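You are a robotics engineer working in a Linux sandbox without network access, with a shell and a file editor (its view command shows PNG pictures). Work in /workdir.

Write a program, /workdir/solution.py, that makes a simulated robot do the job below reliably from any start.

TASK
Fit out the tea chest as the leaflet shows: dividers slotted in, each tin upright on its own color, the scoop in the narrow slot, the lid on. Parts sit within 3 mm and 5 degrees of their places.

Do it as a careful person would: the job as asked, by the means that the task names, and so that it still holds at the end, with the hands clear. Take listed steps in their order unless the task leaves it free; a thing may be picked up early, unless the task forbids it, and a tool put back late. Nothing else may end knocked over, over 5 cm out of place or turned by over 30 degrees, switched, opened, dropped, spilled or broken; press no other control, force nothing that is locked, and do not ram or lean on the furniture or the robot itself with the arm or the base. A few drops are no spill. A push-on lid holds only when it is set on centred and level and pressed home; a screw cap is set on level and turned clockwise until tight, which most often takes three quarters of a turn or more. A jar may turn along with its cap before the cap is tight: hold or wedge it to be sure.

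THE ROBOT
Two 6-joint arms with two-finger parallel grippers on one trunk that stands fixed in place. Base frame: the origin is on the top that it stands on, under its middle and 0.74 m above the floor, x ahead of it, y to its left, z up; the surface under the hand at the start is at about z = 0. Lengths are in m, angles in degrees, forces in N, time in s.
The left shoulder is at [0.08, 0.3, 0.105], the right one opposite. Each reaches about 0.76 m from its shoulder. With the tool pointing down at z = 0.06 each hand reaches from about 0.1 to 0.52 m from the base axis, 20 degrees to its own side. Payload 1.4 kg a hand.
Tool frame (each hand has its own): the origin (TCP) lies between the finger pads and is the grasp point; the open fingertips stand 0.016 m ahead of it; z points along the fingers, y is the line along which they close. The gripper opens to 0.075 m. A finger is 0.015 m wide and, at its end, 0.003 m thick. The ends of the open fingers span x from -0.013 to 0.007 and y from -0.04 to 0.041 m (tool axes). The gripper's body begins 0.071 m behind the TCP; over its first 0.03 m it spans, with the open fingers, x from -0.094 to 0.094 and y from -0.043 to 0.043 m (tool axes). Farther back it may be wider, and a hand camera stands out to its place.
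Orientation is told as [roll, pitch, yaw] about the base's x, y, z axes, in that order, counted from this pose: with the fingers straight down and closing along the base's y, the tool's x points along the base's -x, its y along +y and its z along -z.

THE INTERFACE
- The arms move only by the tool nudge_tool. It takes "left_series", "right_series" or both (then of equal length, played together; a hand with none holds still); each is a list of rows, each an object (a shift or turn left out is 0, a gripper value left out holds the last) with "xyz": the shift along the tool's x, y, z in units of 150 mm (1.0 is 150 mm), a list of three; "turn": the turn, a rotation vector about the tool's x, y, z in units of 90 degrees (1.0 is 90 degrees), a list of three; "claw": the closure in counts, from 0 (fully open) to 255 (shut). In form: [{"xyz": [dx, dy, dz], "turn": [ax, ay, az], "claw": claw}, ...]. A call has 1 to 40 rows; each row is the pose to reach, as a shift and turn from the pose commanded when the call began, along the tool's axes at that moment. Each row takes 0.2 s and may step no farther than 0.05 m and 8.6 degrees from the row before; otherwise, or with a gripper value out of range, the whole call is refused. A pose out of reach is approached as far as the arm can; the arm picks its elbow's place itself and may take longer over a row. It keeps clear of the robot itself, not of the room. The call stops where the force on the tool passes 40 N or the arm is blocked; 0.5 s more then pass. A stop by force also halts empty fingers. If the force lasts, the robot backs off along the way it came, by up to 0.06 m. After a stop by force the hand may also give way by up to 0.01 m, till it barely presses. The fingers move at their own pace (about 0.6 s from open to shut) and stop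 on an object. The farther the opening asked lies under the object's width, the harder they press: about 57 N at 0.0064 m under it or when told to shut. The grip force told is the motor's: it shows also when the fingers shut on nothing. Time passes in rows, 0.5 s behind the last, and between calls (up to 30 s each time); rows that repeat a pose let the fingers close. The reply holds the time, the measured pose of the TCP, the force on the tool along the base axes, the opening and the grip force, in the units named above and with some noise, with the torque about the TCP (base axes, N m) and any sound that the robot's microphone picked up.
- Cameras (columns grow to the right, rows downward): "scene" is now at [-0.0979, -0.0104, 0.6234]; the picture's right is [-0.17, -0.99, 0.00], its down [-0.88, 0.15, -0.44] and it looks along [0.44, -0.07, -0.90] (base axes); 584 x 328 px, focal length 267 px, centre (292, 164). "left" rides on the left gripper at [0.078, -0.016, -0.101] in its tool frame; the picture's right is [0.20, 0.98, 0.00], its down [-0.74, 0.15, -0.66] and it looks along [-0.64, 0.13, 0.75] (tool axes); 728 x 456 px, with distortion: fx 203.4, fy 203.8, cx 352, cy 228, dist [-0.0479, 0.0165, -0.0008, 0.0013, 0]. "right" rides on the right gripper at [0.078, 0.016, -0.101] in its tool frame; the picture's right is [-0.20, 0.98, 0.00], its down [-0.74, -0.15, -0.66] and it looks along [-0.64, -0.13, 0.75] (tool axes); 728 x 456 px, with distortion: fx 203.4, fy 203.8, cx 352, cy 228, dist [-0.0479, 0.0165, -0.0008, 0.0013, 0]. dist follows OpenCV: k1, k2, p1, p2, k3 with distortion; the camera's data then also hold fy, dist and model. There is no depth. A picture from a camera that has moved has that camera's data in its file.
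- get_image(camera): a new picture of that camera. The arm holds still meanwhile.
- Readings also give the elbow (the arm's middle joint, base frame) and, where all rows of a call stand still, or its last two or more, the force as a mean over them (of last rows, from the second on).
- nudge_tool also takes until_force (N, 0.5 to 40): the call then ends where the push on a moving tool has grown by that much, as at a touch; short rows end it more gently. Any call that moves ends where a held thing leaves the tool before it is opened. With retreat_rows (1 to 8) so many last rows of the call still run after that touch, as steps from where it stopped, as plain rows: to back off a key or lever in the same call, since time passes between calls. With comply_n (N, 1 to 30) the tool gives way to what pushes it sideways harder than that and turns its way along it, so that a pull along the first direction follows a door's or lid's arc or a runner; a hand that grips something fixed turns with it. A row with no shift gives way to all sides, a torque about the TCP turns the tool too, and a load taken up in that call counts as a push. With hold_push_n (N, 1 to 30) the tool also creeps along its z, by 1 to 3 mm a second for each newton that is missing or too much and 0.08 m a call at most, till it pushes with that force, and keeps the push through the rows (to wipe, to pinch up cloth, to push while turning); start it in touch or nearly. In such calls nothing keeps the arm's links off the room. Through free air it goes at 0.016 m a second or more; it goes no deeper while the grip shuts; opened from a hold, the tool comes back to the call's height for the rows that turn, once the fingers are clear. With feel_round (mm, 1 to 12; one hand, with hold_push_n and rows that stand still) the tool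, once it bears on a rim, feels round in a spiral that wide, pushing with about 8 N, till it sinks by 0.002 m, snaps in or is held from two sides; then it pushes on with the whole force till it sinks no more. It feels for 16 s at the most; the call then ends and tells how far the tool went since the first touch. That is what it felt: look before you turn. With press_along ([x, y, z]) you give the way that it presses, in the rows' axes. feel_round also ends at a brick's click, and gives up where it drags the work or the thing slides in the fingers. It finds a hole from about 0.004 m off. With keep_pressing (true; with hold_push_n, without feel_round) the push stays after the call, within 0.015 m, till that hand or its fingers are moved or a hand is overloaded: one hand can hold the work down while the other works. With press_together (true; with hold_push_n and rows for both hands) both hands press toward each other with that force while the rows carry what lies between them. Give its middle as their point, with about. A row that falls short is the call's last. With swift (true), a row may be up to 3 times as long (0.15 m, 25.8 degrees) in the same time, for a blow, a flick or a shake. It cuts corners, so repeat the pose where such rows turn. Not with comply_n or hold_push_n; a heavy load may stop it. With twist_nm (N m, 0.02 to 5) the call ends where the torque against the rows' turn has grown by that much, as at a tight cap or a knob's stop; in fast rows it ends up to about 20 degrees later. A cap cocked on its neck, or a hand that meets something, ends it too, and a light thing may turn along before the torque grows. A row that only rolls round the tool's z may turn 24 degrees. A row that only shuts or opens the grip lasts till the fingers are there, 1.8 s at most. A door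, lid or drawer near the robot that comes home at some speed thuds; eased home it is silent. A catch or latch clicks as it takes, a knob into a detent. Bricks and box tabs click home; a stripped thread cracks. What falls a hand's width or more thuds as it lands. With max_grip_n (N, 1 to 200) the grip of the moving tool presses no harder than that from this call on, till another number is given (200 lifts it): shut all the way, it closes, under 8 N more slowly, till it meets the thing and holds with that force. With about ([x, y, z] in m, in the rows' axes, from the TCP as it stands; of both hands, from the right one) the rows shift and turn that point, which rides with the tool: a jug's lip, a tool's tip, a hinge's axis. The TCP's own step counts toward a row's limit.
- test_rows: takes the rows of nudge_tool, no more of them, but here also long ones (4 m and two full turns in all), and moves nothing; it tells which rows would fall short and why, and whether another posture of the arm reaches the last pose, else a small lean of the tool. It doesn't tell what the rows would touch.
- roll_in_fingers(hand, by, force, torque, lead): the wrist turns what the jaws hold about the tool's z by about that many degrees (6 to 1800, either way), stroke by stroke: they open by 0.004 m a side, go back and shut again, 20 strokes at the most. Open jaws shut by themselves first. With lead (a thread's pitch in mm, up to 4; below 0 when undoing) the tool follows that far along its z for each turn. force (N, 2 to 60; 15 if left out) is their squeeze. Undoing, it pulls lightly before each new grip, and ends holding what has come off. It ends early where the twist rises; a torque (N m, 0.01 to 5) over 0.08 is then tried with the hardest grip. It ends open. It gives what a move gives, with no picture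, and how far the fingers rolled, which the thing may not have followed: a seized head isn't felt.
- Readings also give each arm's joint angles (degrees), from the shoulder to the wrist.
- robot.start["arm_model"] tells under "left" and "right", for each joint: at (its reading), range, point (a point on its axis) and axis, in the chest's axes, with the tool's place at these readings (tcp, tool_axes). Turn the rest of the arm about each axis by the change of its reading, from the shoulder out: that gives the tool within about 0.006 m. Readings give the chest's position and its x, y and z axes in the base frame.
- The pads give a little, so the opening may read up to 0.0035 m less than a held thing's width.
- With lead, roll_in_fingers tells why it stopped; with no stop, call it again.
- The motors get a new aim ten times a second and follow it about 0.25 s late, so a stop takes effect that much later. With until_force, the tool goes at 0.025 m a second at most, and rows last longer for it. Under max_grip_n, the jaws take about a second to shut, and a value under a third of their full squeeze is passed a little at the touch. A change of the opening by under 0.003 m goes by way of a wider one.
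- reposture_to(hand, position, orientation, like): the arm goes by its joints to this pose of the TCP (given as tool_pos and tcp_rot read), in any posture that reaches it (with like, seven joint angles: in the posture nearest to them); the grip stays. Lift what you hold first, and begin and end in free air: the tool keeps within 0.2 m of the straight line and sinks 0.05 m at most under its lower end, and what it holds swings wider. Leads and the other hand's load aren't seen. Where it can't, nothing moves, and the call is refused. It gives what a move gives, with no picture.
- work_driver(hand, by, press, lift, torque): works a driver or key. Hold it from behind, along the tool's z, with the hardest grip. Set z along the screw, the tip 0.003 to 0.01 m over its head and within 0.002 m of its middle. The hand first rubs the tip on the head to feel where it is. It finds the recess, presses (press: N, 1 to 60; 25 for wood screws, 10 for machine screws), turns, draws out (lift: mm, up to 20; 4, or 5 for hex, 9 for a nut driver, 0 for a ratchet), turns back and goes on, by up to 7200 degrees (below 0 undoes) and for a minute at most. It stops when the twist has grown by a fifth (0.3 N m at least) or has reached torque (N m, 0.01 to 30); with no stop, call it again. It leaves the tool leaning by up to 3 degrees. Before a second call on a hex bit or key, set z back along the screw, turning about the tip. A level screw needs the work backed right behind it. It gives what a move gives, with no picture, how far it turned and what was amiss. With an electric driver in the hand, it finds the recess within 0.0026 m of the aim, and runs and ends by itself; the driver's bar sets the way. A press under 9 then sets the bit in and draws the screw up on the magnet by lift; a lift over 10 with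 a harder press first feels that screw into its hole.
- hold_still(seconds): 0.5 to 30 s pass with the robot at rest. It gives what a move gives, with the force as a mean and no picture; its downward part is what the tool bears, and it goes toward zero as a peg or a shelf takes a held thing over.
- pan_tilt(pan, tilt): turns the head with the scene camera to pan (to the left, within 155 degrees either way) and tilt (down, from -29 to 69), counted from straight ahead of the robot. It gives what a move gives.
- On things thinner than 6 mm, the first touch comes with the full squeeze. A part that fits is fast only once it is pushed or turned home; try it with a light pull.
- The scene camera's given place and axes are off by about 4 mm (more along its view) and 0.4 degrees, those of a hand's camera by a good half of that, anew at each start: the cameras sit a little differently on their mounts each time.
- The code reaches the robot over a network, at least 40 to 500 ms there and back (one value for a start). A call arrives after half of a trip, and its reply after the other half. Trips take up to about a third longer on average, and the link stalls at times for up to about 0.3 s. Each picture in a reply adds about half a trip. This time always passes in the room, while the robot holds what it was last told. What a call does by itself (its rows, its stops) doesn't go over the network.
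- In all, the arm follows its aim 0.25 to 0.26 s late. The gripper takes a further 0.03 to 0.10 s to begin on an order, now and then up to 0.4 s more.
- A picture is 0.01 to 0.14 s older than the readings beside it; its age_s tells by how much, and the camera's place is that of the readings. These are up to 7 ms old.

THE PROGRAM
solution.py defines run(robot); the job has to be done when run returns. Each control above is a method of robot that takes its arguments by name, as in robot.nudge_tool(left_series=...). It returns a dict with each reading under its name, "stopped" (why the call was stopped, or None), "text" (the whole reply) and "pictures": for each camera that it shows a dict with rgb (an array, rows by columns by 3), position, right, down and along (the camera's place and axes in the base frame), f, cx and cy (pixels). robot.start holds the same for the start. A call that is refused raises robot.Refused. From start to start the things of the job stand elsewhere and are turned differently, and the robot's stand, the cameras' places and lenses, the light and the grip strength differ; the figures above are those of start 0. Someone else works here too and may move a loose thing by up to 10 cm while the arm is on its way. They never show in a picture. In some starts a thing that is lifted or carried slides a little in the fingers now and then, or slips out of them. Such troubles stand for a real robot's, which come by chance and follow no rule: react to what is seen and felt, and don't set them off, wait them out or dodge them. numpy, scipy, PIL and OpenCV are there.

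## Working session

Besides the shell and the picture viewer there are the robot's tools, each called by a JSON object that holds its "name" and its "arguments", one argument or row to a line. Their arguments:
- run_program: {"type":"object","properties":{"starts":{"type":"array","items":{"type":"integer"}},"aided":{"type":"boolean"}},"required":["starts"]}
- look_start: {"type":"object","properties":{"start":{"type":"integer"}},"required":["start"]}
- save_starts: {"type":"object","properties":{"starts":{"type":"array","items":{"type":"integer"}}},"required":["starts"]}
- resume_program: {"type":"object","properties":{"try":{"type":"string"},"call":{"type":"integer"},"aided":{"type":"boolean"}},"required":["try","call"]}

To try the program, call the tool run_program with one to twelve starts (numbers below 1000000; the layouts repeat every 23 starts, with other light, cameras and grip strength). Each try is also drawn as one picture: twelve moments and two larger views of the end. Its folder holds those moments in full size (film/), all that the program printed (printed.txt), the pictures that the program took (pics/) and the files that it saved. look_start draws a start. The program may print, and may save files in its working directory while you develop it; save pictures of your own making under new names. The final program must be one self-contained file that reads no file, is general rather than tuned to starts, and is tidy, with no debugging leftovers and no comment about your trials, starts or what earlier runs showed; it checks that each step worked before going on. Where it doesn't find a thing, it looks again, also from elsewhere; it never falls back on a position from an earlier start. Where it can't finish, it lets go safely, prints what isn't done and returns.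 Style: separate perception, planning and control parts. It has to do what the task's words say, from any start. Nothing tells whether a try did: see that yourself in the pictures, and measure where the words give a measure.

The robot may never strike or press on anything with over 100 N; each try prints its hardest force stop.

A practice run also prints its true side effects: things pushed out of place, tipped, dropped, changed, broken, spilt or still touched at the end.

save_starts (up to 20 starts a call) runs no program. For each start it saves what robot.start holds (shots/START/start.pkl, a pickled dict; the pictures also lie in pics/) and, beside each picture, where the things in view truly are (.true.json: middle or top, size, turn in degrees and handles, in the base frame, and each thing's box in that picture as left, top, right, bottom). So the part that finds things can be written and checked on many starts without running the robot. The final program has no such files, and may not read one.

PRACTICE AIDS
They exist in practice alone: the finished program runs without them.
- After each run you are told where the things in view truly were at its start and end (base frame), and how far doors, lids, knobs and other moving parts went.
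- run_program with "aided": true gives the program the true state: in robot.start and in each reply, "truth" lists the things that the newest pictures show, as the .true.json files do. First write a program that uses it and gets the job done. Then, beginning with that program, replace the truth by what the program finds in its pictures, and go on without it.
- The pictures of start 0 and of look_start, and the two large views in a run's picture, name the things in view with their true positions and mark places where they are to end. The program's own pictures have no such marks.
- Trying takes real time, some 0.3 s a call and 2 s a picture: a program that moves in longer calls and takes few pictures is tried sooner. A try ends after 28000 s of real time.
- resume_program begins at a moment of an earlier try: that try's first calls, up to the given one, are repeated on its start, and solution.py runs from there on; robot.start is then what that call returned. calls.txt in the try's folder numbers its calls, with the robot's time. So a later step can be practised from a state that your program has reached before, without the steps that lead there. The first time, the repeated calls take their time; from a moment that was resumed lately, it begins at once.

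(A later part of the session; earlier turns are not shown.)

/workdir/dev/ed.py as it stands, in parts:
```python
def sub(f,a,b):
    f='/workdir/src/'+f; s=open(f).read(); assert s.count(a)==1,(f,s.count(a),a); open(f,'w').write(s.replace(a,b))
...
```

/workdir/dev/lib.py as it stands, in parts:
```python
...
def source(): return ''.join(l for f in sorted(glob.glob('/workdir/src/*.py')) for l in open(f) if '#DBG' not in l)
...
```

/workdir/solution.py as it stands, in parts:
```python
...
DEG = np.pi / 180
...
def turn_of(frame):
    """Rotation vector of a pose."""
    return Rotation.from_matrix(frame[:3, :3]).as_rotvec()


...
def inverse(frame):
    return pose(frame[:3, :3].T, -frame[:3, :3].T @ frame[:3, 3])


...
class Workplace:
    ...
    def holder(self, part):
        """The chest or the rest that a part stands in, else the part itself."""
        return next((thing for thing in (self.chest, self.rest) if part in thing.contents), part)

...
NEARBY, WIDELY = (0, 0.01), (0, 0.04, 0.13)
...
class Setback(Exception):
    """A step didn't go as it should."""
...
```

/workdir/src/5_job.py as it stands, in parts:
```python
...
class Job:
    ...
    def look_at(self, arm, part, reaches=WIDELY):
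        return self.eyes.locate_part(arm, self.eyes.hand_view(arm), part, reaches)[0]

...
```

```bash
cd /workdir; wc -l src/*; grep -n "def pick" -A 130 src/5_job.py
```

```text
   117 src/0_head.py
   385 src/1_parts.py
   348 src/1b_things.py
   264 src/2_perception.py
   431 src/2b_eyes.py
   342 src/3_planning.py
   394 src/4_control.py
   361 src/5_job.py
  2642 total
120:    def pick(self, arm, part, grip):
121-        holder, opening, goal = self.workplace.holder(part), self.planner.opening(part, grip), part.pose @ grip
122-        part.width = part.width_at(grip)
123-        for _ in range(3):
124-            arm.close_in(shifted(goal, 0.025 * Z))
125-            seen = self.look_at(arm, part)
126-            if holder is self.workplace.rest:      # which jams on a divider that is drawn out aslant
127-                seen = upright(*carry(seen, part.top * Z) - part.top * Z, yaw_of(seen))
128-            goal = seen @ grip
129-            if stray(finger_points(opening)[:16], arm.tool, goal) < 0.15 * (opening - part.width) + 0.0005:
130-                break
131-        arm.glide(goal)
132-        if self.planner.is_hemmed_in(part) and arm.tool[2, 3] > goal[2, 3] + 0.004:
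133-            part.tries += 1
134-            arm.rise(0.025)
135-            raise Setback(f"the fingers don't get round the {part.name}")
136-        arm.set_fingers(0)
137-        if not part.width - 0.004 < arm.width < part.width + 0.003:
138-            raise Setback(f"the fingers missed the {part.name}")
139-        try:
140-            seen = self.look_at(arm, part, NEARBY)
141-            arm.held = inverse(arm.tool) @ seen
142-        except Lost:
143-            arm.held = inverse(grip)
144-        arm.part, start = part, arm.tool
145-        d = arm.held @ grip  #DBG
146-        print("  width", arm.width, "held vs plan", (d[:3, 3] * 1000).round(1), np.degrees(turn_of(d)).round(1), np.degrees(arm.joints).round())  #DBG
147-        try:
148-            arm.glide(shifted(start, part.rise * Z))
149-        finally:
150-            if not arm.is_empty:      # else it has sunk back to where it stood
151-                holder.contents.pop(part, None)
152-                part.offset = upright()
153-        if holder is self.workplace.rest:
154-            self.free_from_rest(arm, start)
155-
156-    def free_from_rest(self, arm, start):
157-        """Looks whether the rest has come up with a divider since the hand was at a pose.  If so, it is
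158-        lowered again, and the divider is leant toward its middle and drawn out that way."""
159-        rest, foot = self.workplace.rest, start @ arm.held
160-        inward, leans = np.sign((inverse(foot) @ rest.pose)[1, 3]), [5, 10, -5]
161-        while self.eyes.shows_rest_at(self.eyes.hand_view(arm), arm.tool @ inverse(start) @ rest.pose):
162-            if not leans:
163-                raise BadGrip(f"the {rest.name} hangs on the {arm.part.name}")
164-            leant = foot @ pose(turn(-inward * leans.pop(0) * DEG * X)) @ inverse(arm.held)
165-            arm.glide(leant, stride=0.004, until_force=20)
166-            arm.glide(shifted(leant, arm.part.rise * Z), stride=0.004)
167-
168-    def set_down(self, arm, part, tool):
169-        spot = stood_up(tool @ arm.held, 0)
170-        self.travel(arm, arm.linkage.posture(shifted(tool, part.rise * Z)))
171-        self.eyes.locate_held(arm, self.eyes.hand_view(arm))
172-        arm.close_in(shifted(spot @ inverse(arm.held), 0.02 * Z))
173-        arm.glide(shifted(spot @ inverse(arm.held), -0.003 * Z), stride=0.005, until_force=20)
174-        part.pose, part.measured, part.relay_cost = spot, spot, 2 * part.relay_cost
175-        arm.let_go(part.width + part.margin, part.rise)
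176-
177-    def viewpoint(self, arm, tool):
178-        """A posture near a pose over the chest, from which the camera sees the tins past the lid."""
179-        options = []
180-        for offset in np.vstack([circle(radius, 0, 12) for radius in (0.11, 0.14, 0.18)]):
181-            joints = arm.linkage.raised(arm.linkage.posture(shifted(tool, offset)), 0)
182-            if self.planner.is_clear(arm.side, joints, arm.width, arm.load, arm.part):
183-                share = self.eyes.in_sight(arm, arm.linkage.tool(joints), self.chest)
184-                options.append((min(share, 0.6) - 2 * np.linalg.norm(offset), joints))
185-        print("  viewpoints", sorted(round(o[0], 2) for o in options)[-3:], len(options))  #DBG
186-        if not options:
187-            raise BadGrip("there is no room to look at the chest")
188-        return max(options, key=first_item)[1]
189-
190-    def check_chest(self, arm, above):
191-        """Looks past the lid whether the chest still stands where the empty hand measured it."""
192-        tops = self.chest.landmarks.edges[:, :3]
193-        if arm.survey is None or arm.part.tries > 1 or stray(tops, arm.surveyed_chest, self.chest.pose) > 0.014:
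194-            raise BadGrip("the chest has to be measured anew")
195-        self.travel(arm, self.viewpoint(arm, arm.linkage.tool(above)))
196-        fit = self.eyes.by_landmarks(self.eyes.hand_view(arm), self.chest, self.chest.pose)
197-        print("  check", round(fit.support, 2), fit.points, round(stray(tops, fit.pose, self.chest.pose), 4))  #DBG
198-        if fit.support < 0.45 or stray(tops, fit.pose, self.chest.pose) > 0.02:
199-            raise BadGrip("the chest has moved")
200-
201-    def seat(self, arm, part):
202-        """Sets a part into the chest, unless the chest turns out to have moved too far for that."""
203-        tool = self.planner.seat_options(arm.side, part, inverse(arm.held)[None])[0].tool
204-        seat, joints = inverse(self.chest.pose) @ tool @ arm.held, arm.linkage.posture(tool)
205-        above = arm.linkage.raised(joints, CARRY_HEIGHT - seat[2, 3])
206-        print("  seat", np.degrees(joints).round())  #DBG
207-        if isinstance(part, Lid):
208-            self.check_chest(arm, above)
209-        self.travel(arm, above)
210-        fitting = FITTINGS[type(part)](arm, self.eyes, self.chest, seat)
211-        fitting.look()
212-        distance, angle = gap_between(fitting.goal(0), tool)
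213-        if distance > 0.02 or angle > 10 * DEG:
214-            return False
215-        fitting.insert()
216-        self.chest.contents[part], part.tries = seat, part.tries + 1
217-        self.chest.move_to(self.chest.pose)
218-        arm.let_go(self.planner.opening(part, inverse(arm.held)), 0.05)
219-        if isinstance(part, Lid):
220-            part.astray = True
221-            self.go(arm, arm.calibration.joints(arm.survey[0]))
222-        view = self.eyes.hand_view(arm)
223-        _, chest = self.eyes.locate_part(arm, view, part)
224-        if not isinstance(part, Lid):
225-            self.eyes.check_tins(view, chest)
226-        print("  PLACED", (part.offset[:3, 3] * 1000).round(2), np.degrees(turn_of(part.offset)).round(2))  #DBG
227-        return self.sits_well(part)
228-
229-    def sits_well(self, part):
230-        return part in self.chest.contents and part.is_home()
231-
232-    def survey(self, arm, lid, grip):
233-        """Lets the empty hand measure the chest from where it will set the lid on.  A lid that lies
234-        astray on the chest has to be set down beside it first."""
235-        cost, tool = self.planner.seat_options(arm.side, lid, grip[None])[0]
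236-        self.arms[-arm.side].survey = arm.survey = None
237-        if np.isfinite(cost) and (lid in self.chest.contents or lid.pose[2, 3] < 0.012):
238-            self.travel(arm, arm.linkage.raised(arm.linkage.posture(tool), lid.rise), lid.width + lid.margin)
239-            self.eyes.survey(arm, self.eyes.hand_view(arm))
240-
241-    def fetch(self, part):
242-        """Takes a part, unless it has moved too far for the plan.  Tells whether that turns out not
243-        to be due, as it sits in its place already or as an earlier part doesn't."""
244-        self.require(self.workplace.holder(part))
245-        if part.astray and part not in self.chest.contents:
246-            self.inspect(part)
247-            if isinstance(part, FallenTin) and self.workplace.settle(part):
248-                return False
249-        leg = self.planner.next_leg(part)
250-        arm, before, grip = self.arms[leg.side], part.pose, inverse(part.pose) @ leg.start
```

```bash
cd /workdir; sed -n 1,120p src/5_job.py; sed -n 240,361p src/5_job.py
```

```text
# ======================================================================================
# The job
# ======================================================================================

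CARRY_HEIGHT = 0.085      # of a part's foot, when it comes over the chest
FITTINGS = {Divider: DividerFitting, Tin: Fitting, Scoop: ScoopFitting, Lid: LidFitting}
LOOKOUTS = np.radians([[swing, shoulder, 80 - shoulder, 85, 0, 0]
                       for shoulder in (-10, 22) for swing in (70, 25, -20, -62)])


class Job:
    def __init__(self, robot):
        self.workplace = Workplace()
        self.chest = self.workplace.chest
        self.arms = {side: Arm(robot, side) for side in (1, -1)}
        self.eyes = Eyes(robot, self.arms, self.workplace)
        self.planner = Planner(self.workplace, {side: arm.linkage for side, arm in self.arms.items()},
                               self.eyes.is_bare)

    # ---- getting about

    def travel(self, arm, joints, opening=None):
        self.park(self.arms[-arm.side])
        self.go(arm, joints, opening)

    def go(self, arm, joints, opening=None):
        arm.regain_aim()
        linkage, start, end = arm.linkage, arm.joints, joints
        lead, tail = [], []
        if start[0] * arm.side > 100 * DEG:
            start = linkage.aloft(end[0])
            lead = paced(linkage, [arm.joints, start], 0.012)
        if end[0] * arm.side > 100 * DEG:
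            end = linkage.aloft(start[0])
            tail = paced(linkage, [end, joints], 0.012)
        path = self.planner.path(arm.side, start, end, max(arm.width, opening or 0), arm.load, arm.part)
        arm.follow([*lead, *path, *tail], opening)

    def park(self, arm):
        if np.abs(arm.joints - arm.linkage.parked).max() > 8 * DEG:
            self.go(arm, arm.linkage.parked)

    # ---- finding things

    def views(self):
        """Sets of pictures of the table: first the scene camera's, then one after another from the hands."""
        for arm in self.arms.values():
            self.park(arm)
        yield [self.eyes.scene_view(pan) for pan in (25, -25, 0)]
        for postures in (LOOKOUTS[:4], LOOKOUTS[4:]):
            for arm in self.arms.values():
                for joints in postures * [arm.side, 1, 1, 1, 1, 1]:
                    if arm.part is None and self.planner.is_clear(arm.side, joints, arm.width):
                        self.travel(arm, joints)
                        view = self.eyes.hand_view(arm)
                        self.eyes.block_robot(view, arm)
                        yield [view]

    def find(self, things):
        """Looks for things from place after place, till it is sure of them all."""
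        best = {thing: (0.7 * thing.sure, None) for thing in things}
        for number, views in enumerate(self.views()):
            if self.eyes.overview is None:
                self.eyes.find_leaflets(views[-1])
            for thing in things:
                if thing.pose is None:
                    best[thing] = max(best[thing], *(self.eyes.best_sighting(view, thing) for view in views),
                                      key=first_item)
                    if best[thing][0] > thing.sure:
                        thing.move_to(best[thing][1])
            if number == 0:
                self.eyes.keep_overview(views[-1])
            print("  find", views[0].name, {t.name[:3]: round(best[t][0], 2) for t in things if t.pose is None or not number})  #DBG
            if all(thing.pose is not None for thing in things):
                break
        for thing in things:
            thing.move_to(best[thing][1])
        self.workplace.left_end = max([self.workplace.left_end] + [thing.pose[1, 3] for thing in things
                                                                   if thing.pose is not None])
        if self.chest in things and self.chest.pose is not None:
            for arm in self.arms.values():
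                arm.calibration.expect_chest(self.chest.pose, 0.012)

    def require(self, thing):
        if thing.pose is None:
            self.find([thing])
        if thing.pose is None:
            raise Setback(f"the {thing.name} can't be found")

    # ---- handling

    def look_at(self, arm, part, reaches=WIDELY):
        return self.eyes.locate_part(arm, self.eyes.hand_view(arm), part, reaches)[0]

    def inspect(self, part):
        """Looks from high up how a part lies that has gone astray."""
        side, tool = self.planner.lookout(part)
        arm = self.arms[side]
        self.travel(arm, arm.linkage.posture(tool), arm.OPEN)
        view = self.eyes.hand_view(arm)
        if isinstance(part, FallenTin) and gap_between(self.chest.pose, part.pose)[0] < 0.25:
            with suppress(Lost):
                self.eyes.locate(arm, view, self.chest)
        self.eyes.locate_part(arm, view, part)

    def approach(self, arm, part, grip):
        """Comes over a part with open fingers, and measures it and its neighbours."""
        self.travel(arm, arm.linkage.posture(shifted(part.pose @ grip, part.rise * Z)),
                    self.planner.opening(part, grip))
        view = self.eyes.hand_view(arm)
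        try:
            self.eyes.locate_part(arm, view, part)
        except Lost:
            if isinstance(part, Tin) and part not in self.chest.contents and self.eyes.has_fallen(view, part):
                raise Setback(f"the {part.name} has fallen over") from None
            raise
        self.eyes.check_neighbours(view, self.workplace.holder(part))

    def pick(self, arm, part, grip):

    def fetch(self, part):
        """Takes a part, unless it has moved too far for the plan.  Tells whether that turns out not
        to be due, as it sits in its place already or as an earlier part doesn't."""
        self.require(self.workplace.holder(part))
        if part.astray and part not in self.chest.contents:
            self.inspect(part)
            if isinstance(part, FallenTin) and self.workplace.settle(part):
                return False
        leg = self.planner.next_leg(part)
        arm, before, grip = self.arms[leg.side], part.pose, inverse(part.pose) @ leg.start
        if isinstance(part, Lid):
            self.survey(arm, part, grip)
            if any(other is not part for other in self.to_do()):
                return True
        self.approach(arm, part, grip)
        print("  RECHECK", (part.offset[:3, 3] * 1000).round(2), np.degrees(turn_of(part.offset)).round(2)) if part in self.chest.contents else None  #DBG
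        if self.sits_well(part):
            return True
        distance, angle = gap_between(before, part.pose)
        cost = self.planner.table_options(arm.side, part, part.pose, grip[None], (0,))[0].cost
        if distance < 0.025 and angle < 15 * DEG and np.isfinite(cost):
            self.pick(arm, part, grip)
        return False

    def advance(self, part):
        """Takes the next step with a part, and tells whether it then sits in its place."""
        self.require(self.chest)
        part = part.fallen or part
        arm = next((arm for arm in self.arms.values() if arm.part is part), None)
        if arm is None:
            return self.fetch(part)
        leg = self.planner.next_leg(part, arm.side, arm.held)
        if leg.end is not None:
            self.set_down(arm, part, leg.end)
        elif isinstance(part, FallenTin):
            arm.part, arm.held, part.tin.fallen = part.tin, arm.held @ LYING, None
        else:
            return self.seat(arm, part)
        return False

    # ---- setbacks

    def forget(self, thing):
        """Gives up a thing's place.  A tin or the lid may have come to lie askew in the chest; for
        other parts in it or in the rest, the place of the whole is doubted first.  A part that is
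        astray is first sought from other sides."""
        holder = self.workplace.holder(thing)
        thing.refuted.append(thing.pose)
        if holder is not thing and isinstance(thing, (Tin, Lid)):
            del holder.contents[thing]
            thing.drop(thing.pose)
        elif len(thing.refuted) % 3 == 0:
            holder.contents.pop(thing, None)
            thing.move_to(None)
        elif not thing.astray:
            holder.move_to(None)

    def recover(self, unload):
        """Brings the hands up to a safe height, and if asked sets down what they hold."""
        for arm in self.arms.values():
            if arm.part is not None and arm.is_empty:
                part, arm.part = arm.part, None
                if self.workplace.holder(part) is part:
                    self.workplace.note_slip(part, arm.tool @ arm.held)
            if arm.tool[2, 3] < 0.12:
                if arm.part is None:
                    arm.set_fingers(min(arm.width + Part.release, arm.OPEN))
                arm.rise(0.125 - arm.tool[2, 3])
            if unload and arm.part is not None:
                self.set_down(arm, arm.part, self.planner.resting_place(arm.side, arm.part, arm.held))

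    def fit_in(self, part):
        setback, troubles = None, []
        for _ in range(36):
            try:
                if setback is not None:
                    self.recover(isinstance(setback, BadGrip))
                setback = None
                if self.advance(part):
                    return
            except Setback as error:
                setback = error
                print("  SETBACK", error)  #DBG
                troubles.append(str(error))
                if troubles.count(str(error)) > 6:
                    break
                if isinstance(error, Lost):
                    self.forget(error.thing)
        raise setback or Setback(f"the {part.name} doesn't sit in its place")

    def withdraw(self):
        """Sets down whatever the hands hold, and takes them clear of the table."""
        for _ in range(3):
            try:
                self.recover(True)
                for arm in self.arms.values():
                    self.park(arm)
                return
            except Setback as error:
                print(f"While withdrawing, {error}.")

    def to_do(self):
        return [part for part in self.workplace.parts if not self.sits_well(part)]

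    def run(self):
        workplace = self.workplace
        try:
            self.find([self.chest, workplace.lid, workplace.rest, *workplace.tins, workplace.scoop])
            for _ in range(3 * len(workplace.parts)):
                if self.to_do():
                    print("==", self.to_do()[0].name)  #DBG
                    self.fit_in(self.to_do()[0])
        except Setback as error:
            print(f"Stopped, as {error}.")
        self.withdraw()
        if self.to_do():
            print(f"Not in place: {', '.join(part.name for part in self.to_do())}.")


def run(robot):
    Job(robot).run()
```

```bash
cd /workdir; cat src/0_head.py; cat dev/chk.py; cat dev/lint.py
```

```text
"""Fits out the tea chest: dividers, tins, scoop and lid, in the leaflet's order.

The scene camera finds the things roughly.  Every grasp and every fit is then steered by a hand
camera, which measures the part and the chest in the same picture, so that the errors of the
arm's readings drop out.  Poses are 4 x 4 matrices in the base frame; lengths are in metres.
"""
from collections import namedtuple
from contextlib import suppress
from functools import cached_property
from operator import itemgetter

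import cv2
import numpy as np
from scipy.spatial.transform import Rotation

# ======================================================================================
# Geometry
# ======================================================================================

X, Y, Z = np.eye(3)
DEG = np.pi / 180
TOOL_DOWN = np.diag([-1.0, 1.0, -1.0])      # the pose from which the robot counts orientations
FINGERS_DOWN = np.diag([1.0, -1.0, -1.0])      # with the hand's camera toward x
first_item = itemgetter(0)


def pose(rotation=None, position=None):
    result = np.eye(4)
    if rotation is not None:
        result[:3, :3] = rotation
    if position is not None:
        result[:3, 3] = position
    return result


def turn(vector):
    """Rotation matrix of a rotation vector."""
    return Rotation.from_rotvec(vector).as_matrix()


def turn_of(frame):
    """Rotation vector of a pose."""
    return Rotation.from_matrix(frame[:3, :3]).as_rotvec()


def upright(x=0.0, y=0.0, z=0.0, yaw=0.0):
    c, s = np.cos(yaw), np.sin(yaw)
    return np.array([[c, -s, 0, x], [s, c, 0, y], [0, 0, 1, z], [0, 0, 0, 1.0]])


def yaw_of(frame):
    return np.arctan2(frame[1, 0], frame[0, 0])


def lean_of(frame):
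    """Angle between a pose's z axis and the vertical."""
    return np.arccos(np.clip(frame[2, 2], -1, 1))


def inverse(frame):
    return pose(frame[:3, :3].T, -frame[:3, :3].T @ frame[:3, 3])


def carry(frame, points):
    """Points given in a frame, expressed in that frame's parent."""
    return np.asarray(points) @ frame[:3, :3].T + frame[:3, 3]


def shifted(frame, offset):
    return pose(frame[:3, :3], frame[:3, 3] + offset)


def stood_up(frame, height):
    """The upright pose on the table that keeps a thing's point at that height in place."""
    return upright(*carry(frame, height * Z)[:2], 0, yaw_of(frame))


def blend(start, end, share):
    """The pose that lies a share of the way from start to end."""
    rotation = start[:3, :3] @ turn(share * turn_of(inverse(start) @ end))
    return pose(rotation, start[:3, 3] + share * (end[:3, 3] - start[:3, 3]))


def gap_between(a, b):
    """Distance and angle between two poses."""
    return np.linalg.norm(a[:3, 3] - b[:3, 3]), np.linalg.norm(turn_of(inverse(a) @ b))


def stray(points, a, b):
    """How far apart sideways the points of a thing lie at two of its poses."""
    return np.linalg.norm((carry(a, points) - carry(b, points))[:, :2], axis=1).max()


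def nearest_rotation(matrix):
    u, _, v = np.linalg.svd(matrix)
    return u @ v


def grid(xs, ys, zs):
    return np.stack(np.meshgrid(xs, ys, zs, indexing="ij"), -1).reshape(-1, 3).astype(float)


def circle(radius, z, count=48):
    angles = np.arange(count) * 2 * np.pi / count
    return np.stack([radius * np.cos(angles), radius * np.sin(angles), np.full(count, z)], 1)


def box(x0, x1, y0, y1, z0, z1):
    return np.sort([[x0, y0, z0], [x1, y1, z1]], 0)


def corners(solid):
    return grid(*solid.T)


def ramp(values, low, high):
    return np.clip((values - low) / (high - low), 0, 1)
"""compact end truth -> errors from the seats (mm).  line: start | chest x y yaw | name x y [yaw] ..."""
import sys, numpy as np
S=dict(red=(-57,50.5),green=(0,50.5),blue=(57,50.5),yellow=(-57,-6.5),purple=(0,-6.5),black=(57,-6.5),long=(0,22),scoop=(0,-58.7),lid=(0,0))
for l in sys.stdin:
    if not l.strip(): continue
    a=l.split('|'); x,y,yaw=map(float,a[1].split()); best=None
    for dy in np.arange(-.5,.51,.25):
        t=np.radians(yaw+dy); R=np.array([[np.cos(t),np.sin(t)],[-np.sin(t),np.cos(t)]]); out=[]
        for it in a[2].split(','):
            w=it.split(); p=R@(np.array(w[1:3],float)-[x,y]); s=S.get(w[0],(28.5*np.sign(p[0]),22)); out.append((w[0],np.linalg.norm(p-s)))
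        c=sum(e**2 for n,e in out if n in('long','short','lid'))+3*dy**2
        if best is None or c<best[0]: best=c,out
    print(a[0],'max %.1f'%max(e for n,e in best[1]),' '.join(f'{n[:3]} {e:.1f}' for n,e in best[1]))
import lib, ast, re, collections
s=lib.source(); t=ast.parse(s)
for i,l in enumerate(s.split('\n'),1):
    if len(l)>120: print('long',i,len(l),l.strip()[:80])
    if l!=l.rstrip(): print('trail',i)
words=collections.Counter()
for n in ast.walk(t):
    if isinstance(n,ast.Name) and isinstance(n.ctx,ast.Load): words[n.id]+=1
    if isinstance(n,ast.Attribute) and isinstance(n.ctx,ast.Load): words[n.attr]+=1
for n in ast.walk(t):
    if isinstance(n,(ast.FunctionDef,ast.ClassDef)) and not words[n.name] and not n.name.startswith('__'): print('unused def',n.name)
    if isinstance(n,ast.Name) and isinstance(n.ctx,ast.Store) and not words[n.id] and n.id!='_': print('unused name',n.id,n.lineno)
    if isinstance(n,ast.Attribute) and isinstance(n.ctx,ast.Store) and not words[n.attr]: print('unused attr',n.attr,n.lineno)
    if isinstance(n,ast.FunctionDef):
        used={m.id for m in ast.walk(n) if isinstance(m,ast.Name) and isinstance(m.ctx,ast.Load)}
        for a in n.args.args:
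            if a.arg not in used: print('unused arg',n.name,a.arg)
        for m in ast.walk(n):
            if isinstance(m,ast.Name) and isinstance(m.ctx,ast.Store) and m.id not in used and m.id!='_': print('unused local',n.name,m.id)
# defaults that are never overridden
defs={n.name:n for n in ast.walk(t) if isinstance(n,ast.FunctionDef) and n.args.defaults}
calls=collections.defaultdict(list)
for n in ast.walk(t):
    if isinstance(n,ast.Call): calls[getattr(n.func,'id',getattr(n.func,'attr',None))].append(n)
for name,d in defs.items():
    args=[a.arg for a in d.args.args if a.arg!='self']
    for k in range(len(args)-len(d.args.defaults),len(args)):
        given=[len(c.args)>k or any(isinstance(a,ast.Starred) for a in c.args) or any(w.arg==args[k] for w in c.keywords) for c in calls[name]]
        if name!='__init__' and not any(given): print('never given',name,args[k])
        if name!='__init__' and given and all(given): print('always given',name,args[k])
print('prints',[ (i,l.strip()) for i,l in enumerate(s.split('\n'),1) if 'print(' in l])
print(len(s.split('\n')),'lines')
```

```bash
cd /workdir; grep -n "tries" src/*.py; grep -n "class Divider" -A 45 src/1_parts.py; grep -n "def is_home" -B2 -A 12 src/*.py
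```

```text
src/1b_things.py:10:    A search for its pattern tries the given yaws.  From one score on the thing is likely to be there,
src/1b_things.py:137:    tries = 0      # to get it right in the chest; for the lid, since the chest was measured
src/1b_things.py:142:        return distance < self.tolerance + 0.0002 * self.tries and angle < 3 * DEG
src/2b_eyes.py:166:            tries = sum(np.linalg.norm((frame - place)[:2, 3]) < 0.03 for place in thing.refuted)
src/2b_eyes.py:167:            return score - 0.2 * min(tries, 2), frame
src/2b_eyes.py:266:            seen, lid.tries = self.locate(arm, view, chest), 0
src/2b_eyes.py:416:        tries = 1 if fit.support > 0.7 else 12 if fit.support > 0.35 else None
src/2b_eyes.py:417:        options = [(best_fit(part.give * [0.08, 1, 0.08, 1, 1, 1], SWINGS[:tries]), 1),
src/2b_eyes.py:418:                   (best_fit(part.give, SLIDES[:tries]), 1.6)]
src/4_control.py:380:        return easy[self.part.tries % len(easy)]
src/5_job.py:133:            part.tries += 1
src/5_job.py:193:        if arm.survey is None or arm.part.tries > 1 or stray(tops, arm.surveyed_chest, self.chest.pose) > 0.014:
src/5_job.py:216:        self.chest.contents[part], part.tries = seat, part.tries + 1
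src/1b_things.py-138-    fallen = None      # stands in for it while it is astray
src/1b_things.py-139-
src/1b_things.py:140:    def is_home(self):
src/1b_things.py-141-        distance, angle = gap_between(self.offset, upright())
src/1b_things.py-142-        return distance < self.tolerance + 0.0002 * self.tries and angle < 3 * DEG
src/1b_things.py-143-
src/1b_things.py-144-    def width_at(self, grip):
src/1b_things.py-145-        return self.width
src/1b_things.py-146-
src/1b_things.py-147-    def drop(self, frame):
src/1b_things.py-148-        """Notes that it has gone astray near a pose."""
src/1b_things.py-149-        self.astray = bool(self.stances)
src/1b_things.py-150-        self.pose = self.measured = stood_up(frame, 0)
src/1b_things.py-151-
src/1b_things.py-152-    def add_grips(self, x, z, yaws, tilts):
--
src/1b_things.py-275-        self.add_grips(0, KNOB_TOP - 0.009, range(0, 180, 30), range(-8, 33, 8))
src/1b_things.py-276-
src/1b_things.py:277:    def is_home(self):
src/1b_things.py-278-        """A lid whose sides all lie below the top of the lip is held in place by it."""
src/1b_things.py-279-        x, y, z = self.offset[:3, 3]
src/1b_things.py-280-        return z + 0.09 * lean_of(self.offset) < 0.0035 and np.hypot(x, y) < 0.007
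src/1b_things.py-281-
src/1b_things.py-282-
src/1b_things.py-283-class Workplace:
src/1b_things.py-284-    """All things, as far as their places are known."""
src/1b_things.py-285-
src/1b_things.py-286-    def __init__(self):
src/1b_things.py-287-        self.chest, self.rest, self.leaflets = Chest(), Rest(), []
src/1b_things.py-288-        self.dividers = [Divider("long divider", 0.086, 0, upright(0, CELLS_Y, FLOOR),
src/1b_things.py-289-                                 top_notches=(-PITCH / 2, PITCH / 2))]
```

```bash
cd /workdir; cp -r src /tmp/src_bak18; sed -n 150,215p src/1b_things.py; sed -n 365,394p src/4_control.py
```

```text
        self.pose = self.measured = stood_up(frame, 0)

    def add_grips(self, x, z, yaws, tilts):
        """Tool poses with their costs.  The middle of the fingers' last 16 mm is at (x, 0, z);
        the hand's camera is toward the yaw, and the hand leans that way by the tilt."""
        self.grips = np.array([*self.grips, *(
            upright(x, 0, z, yaw * DEG) @ pose(turn(tilt * DEG * Y) @ FINGERS_DOWN)
            @ pose(position=-0.008 * Z) for yaw in yaws for tilt in tilts)])
        self.grip_costs += tuple((tilt / (24 if tilt > 0 else 16)) ** 2 for _ in yaws for tilt in tilts)


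class Divider(Part):
    width, margin, play = 2 * DIVIDER_HALF, 0.023, 0.002
    jitter, tolerance, relay_cost, enough = 0.3, 0.0025, 12, 0.4
    errors, lookalikes = (0.003, 5 * DEG), [upright(y=y) for y in (-0.0035, 0.0035)]
    leeway = np.array([0.002, 0.001, 0.0001, DEG, 0.05 * DEG, DEG])

    def __init__(self, name, half_length, grip_x, seat, **notches):
        super().__init__()
        self.name, self.half_length, self.seat = name, half_length, seat
        self.shape, self.pattern = divider_shape(half_length, **notches), divider_pattern([(half_length, 0)], 0)
        self.blocks = np.array([block(box(-half_length, half_length, -DIVIDER_HALF, DIVIDER_HALF,
                                          0, DIVIDER_HEIGHT))])
        self.add_grips(grip_x, DIVIDER_HEIGHT - 0.016, [0], range(-24, 37, 6))


class Tin(Part):
    width, margin, play, trust = 2 * TIN_RADIUS, 0.021, 0.0013, 0.5
    turns, yaws, errors = tuple(np.radians(range(0, 360, 15))), np.radians(range(0, 180, 15)), (0.001, DEG)
    blocks = np.array([post(TIN_RADIUS, 0, TIN_HEIGHT)])
    upper_part = np.vstack([circle(TIN_RADIUS, z, 16) for z in (0.035, TIN_HEIGHT)])

    def __init__(self, colour):
        super().__init__()
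        self.name, self.colour, self.seat = colour + " tin", colour, upright(*cell_centre(colour), FLOOR)
        self.shape, self.pattern = tin_shape(colour), tin_pattern(colour)
        self.sure = {"black": 1.27, "yellow": 1.2}.get(colour, 1.1)
        self.add_grips(0, TIN_HEIGHT - 0.009, [0], range(-12, 49, 6))

    def drop(self, frame):
        self.fallen = FallenTin(self)
        self.fallen.drop(frame)


def tipped(height, slope):
    """The pose of a fallen tin with its middle at a height and its cap raised by so many degrees."""
    return pose(turn(-slope * DEG * Y), height * Z) @ upright(z=-TIN_RADIUS)


class FallenTin(Part):
    """A tin that may lie in any way; its frame is that of one on its side.  It is taken near its cap,
    so that the hand can stand it up.  Where there is no room for that, it is first laid down in the
    open, and for that it may be taken anywhere, even by its ends."""

    width, margin, graze, turns, astray, is_found = Tin.width, 0.012, 0.005, (0,), True, False
    coloured, bare = tin_spots([0.008, 0.041], 1, [0.019]), tin_spots([0.049, 0.055], -1, [0.008, 0.017])
    skin, core = tin_shell(0), tin_shell(0.01)
    yaws = np.radians(range(0, 360, 15))
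    lookalikes = ([upright(sum(TIN_BAND) - TIN_HEIGHT, yaw=np.pi)] + [tipped(TIN_RADIUS, slope) for slope in (-20, 20)]
                  + [upright(yaw=yaw * DEG) for yaw in (-20, 20)])
    stances = ([tipped(TIN_RADIUS, 0)] + [tipped(z, slope) for z in (0.03, 0.076) for slope in (-90, 90)]
               + [tipped(0.06, slope) for slope in (-60, -40, -20, 0, 20, 40, 60)] + [tipped(0.085, 0)])
    blocks = np.array([block(box(-TIN_HEIGHT / 2, TIN_HEIGHT / 2, -TIN_RADIUS, TIN_RADIUS, 0, 2 * TIN_RADIUS))])

    def __init__(self, tin):
        super().__init__()

    def look(self):
        self.check_grip()
        self.seen = self.arm.surveyed_chest

    def dipped(self, corner, height, outward, tilt):
        dip = pose(turn(tilt * DEG * np.cross(Z, corner)), self.seat[:3, 3] + height * Z + outward * corner)
        return self.seen @ dip @ pose(self.seat[:3, :3]) @ inverse(self.arm.held)

    def choose_corner(self):
        """Of the corners that the arm can dip with ease, each is tried in turn."""
        linkage, ways = self.arm.linkage, [turn(yaw * DEG * Z) @ X for yaw in (45, 225, 135, 315)]
        leeways = [linkage.leeway(linkage.posture(self.dipped(way, *self.POISED))) for way in ways]
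        easy = [way for way, leeway in zip(ways, leeways) if leeway >= min(10 * DEG, max(leeways))]
        print("   corners", np.degrees(leeways).round())  #DBG
        return easy[self.part.tries % len(easy)]

    def insert(self):
        self.arm.close_in(self.goal(self.part.depth + 0.012))
        self.look()
        corner = self.choose_corner()
        for _ in range(2):
            self.arm.close_in(self.dipped(corner, *self.POISED))
        self.look()
        self.report("hover", 0.02)  #DBG
        if self.offset()[2, 3] > self.POISED[0] + 0.006:
            raise BadGrip("the lid doesn't go over the tins")
        for stage in self.STAGES:
            self.arm.glide(self.dipped(corner, *stage), stride=0.002)
            self.report("stage", 0)  #DBG
```

```bash
cd /workdir/dev; cat > /tmp/e.py <<'EOF'
from ed import *
sub('5_job.py','''        try:
            seen = self.look_at(arm, part, NEARBY)
            arm.held = inverse(arm.tool) @ seen
        except Lost:
            arm.held = inverse(grip)
        arm.part, start = part, arm.tool
''','''        arm.held = self.measure_grip(arm, part, grip)
        arm.part, start = part, arm.tool
''')
sub('5_job.py','''    def free_from_rest(self, arm, start):
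''','''    def measure_grip(self, arm, part, grip):
        """The pose of a part in the fingers.  A divider that they hold askew in the rest is taken anew."""
        try:
            seen = self.look_at(arm, part, NEARBY)
            held = inverse(arm.tool) @ seen
            error = held @ grip
            square = np.abs(turn_of(error)[[0, 2]]).max() < 1.8 * DEG and abs(error[1, 3]) < 0.0018
        except Lost:
            held, square = inverse(grip), False
        if not square and self.workplace.holder(part) is self.workplace.rest and part.tries < 2:
            part.tries += 1
            raise Setback(f"the fingers don't hold the {part.name} squarely")
        return held

    def free_from_rest(self, arm, start):
''')
EOF
cat ed.py; PYTHONPATH=.:$PYTHONPATH python3 /tmp/e.py; python3 lint.py; python3 -c "import lib; open('/tmp/cand_060.py','w').write(lib.source())"; cp /tmp/cand_060.py /workdir/solution.py; cd /workdir; python3 -c "import solution"; grep -n "DBG" solution.py
```

```text
def sub(f,a,b):
    f='/workdir/src/'+f; s=open(f).read(); assert s.count(a)==1,(f,s.count(a),a); open(f,'w').write(s.replace(a,b))
def between(f,a,b,new):
    f='/workdir/src/'+f; s=open(f).read(); assert s.count(a)==1,(f,s.count(a),a); i=s.index(a); j=s.index(b,i+1) if b else len(s); open(f,'w').write(s[:i]+new+s[j:])
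unused local scan score
unused local scan score
unused arg width_at grip
unused arg width_at self
unused arg enter attempt
never given loop spacing
never given divider_shape top_notches
never given divider_shape bottom_notches
never given hidden_by slack
never given lump_outlines spacing
prints [(2592, 'print(f"While withdrawing, {error}.")'), (2605, 'print(f"Stopped, as {error}.")'), (2608, 'print(f"Not in place: {\', \'.join(part.name for part in self.to_do())}.")')]
2613 lines
```

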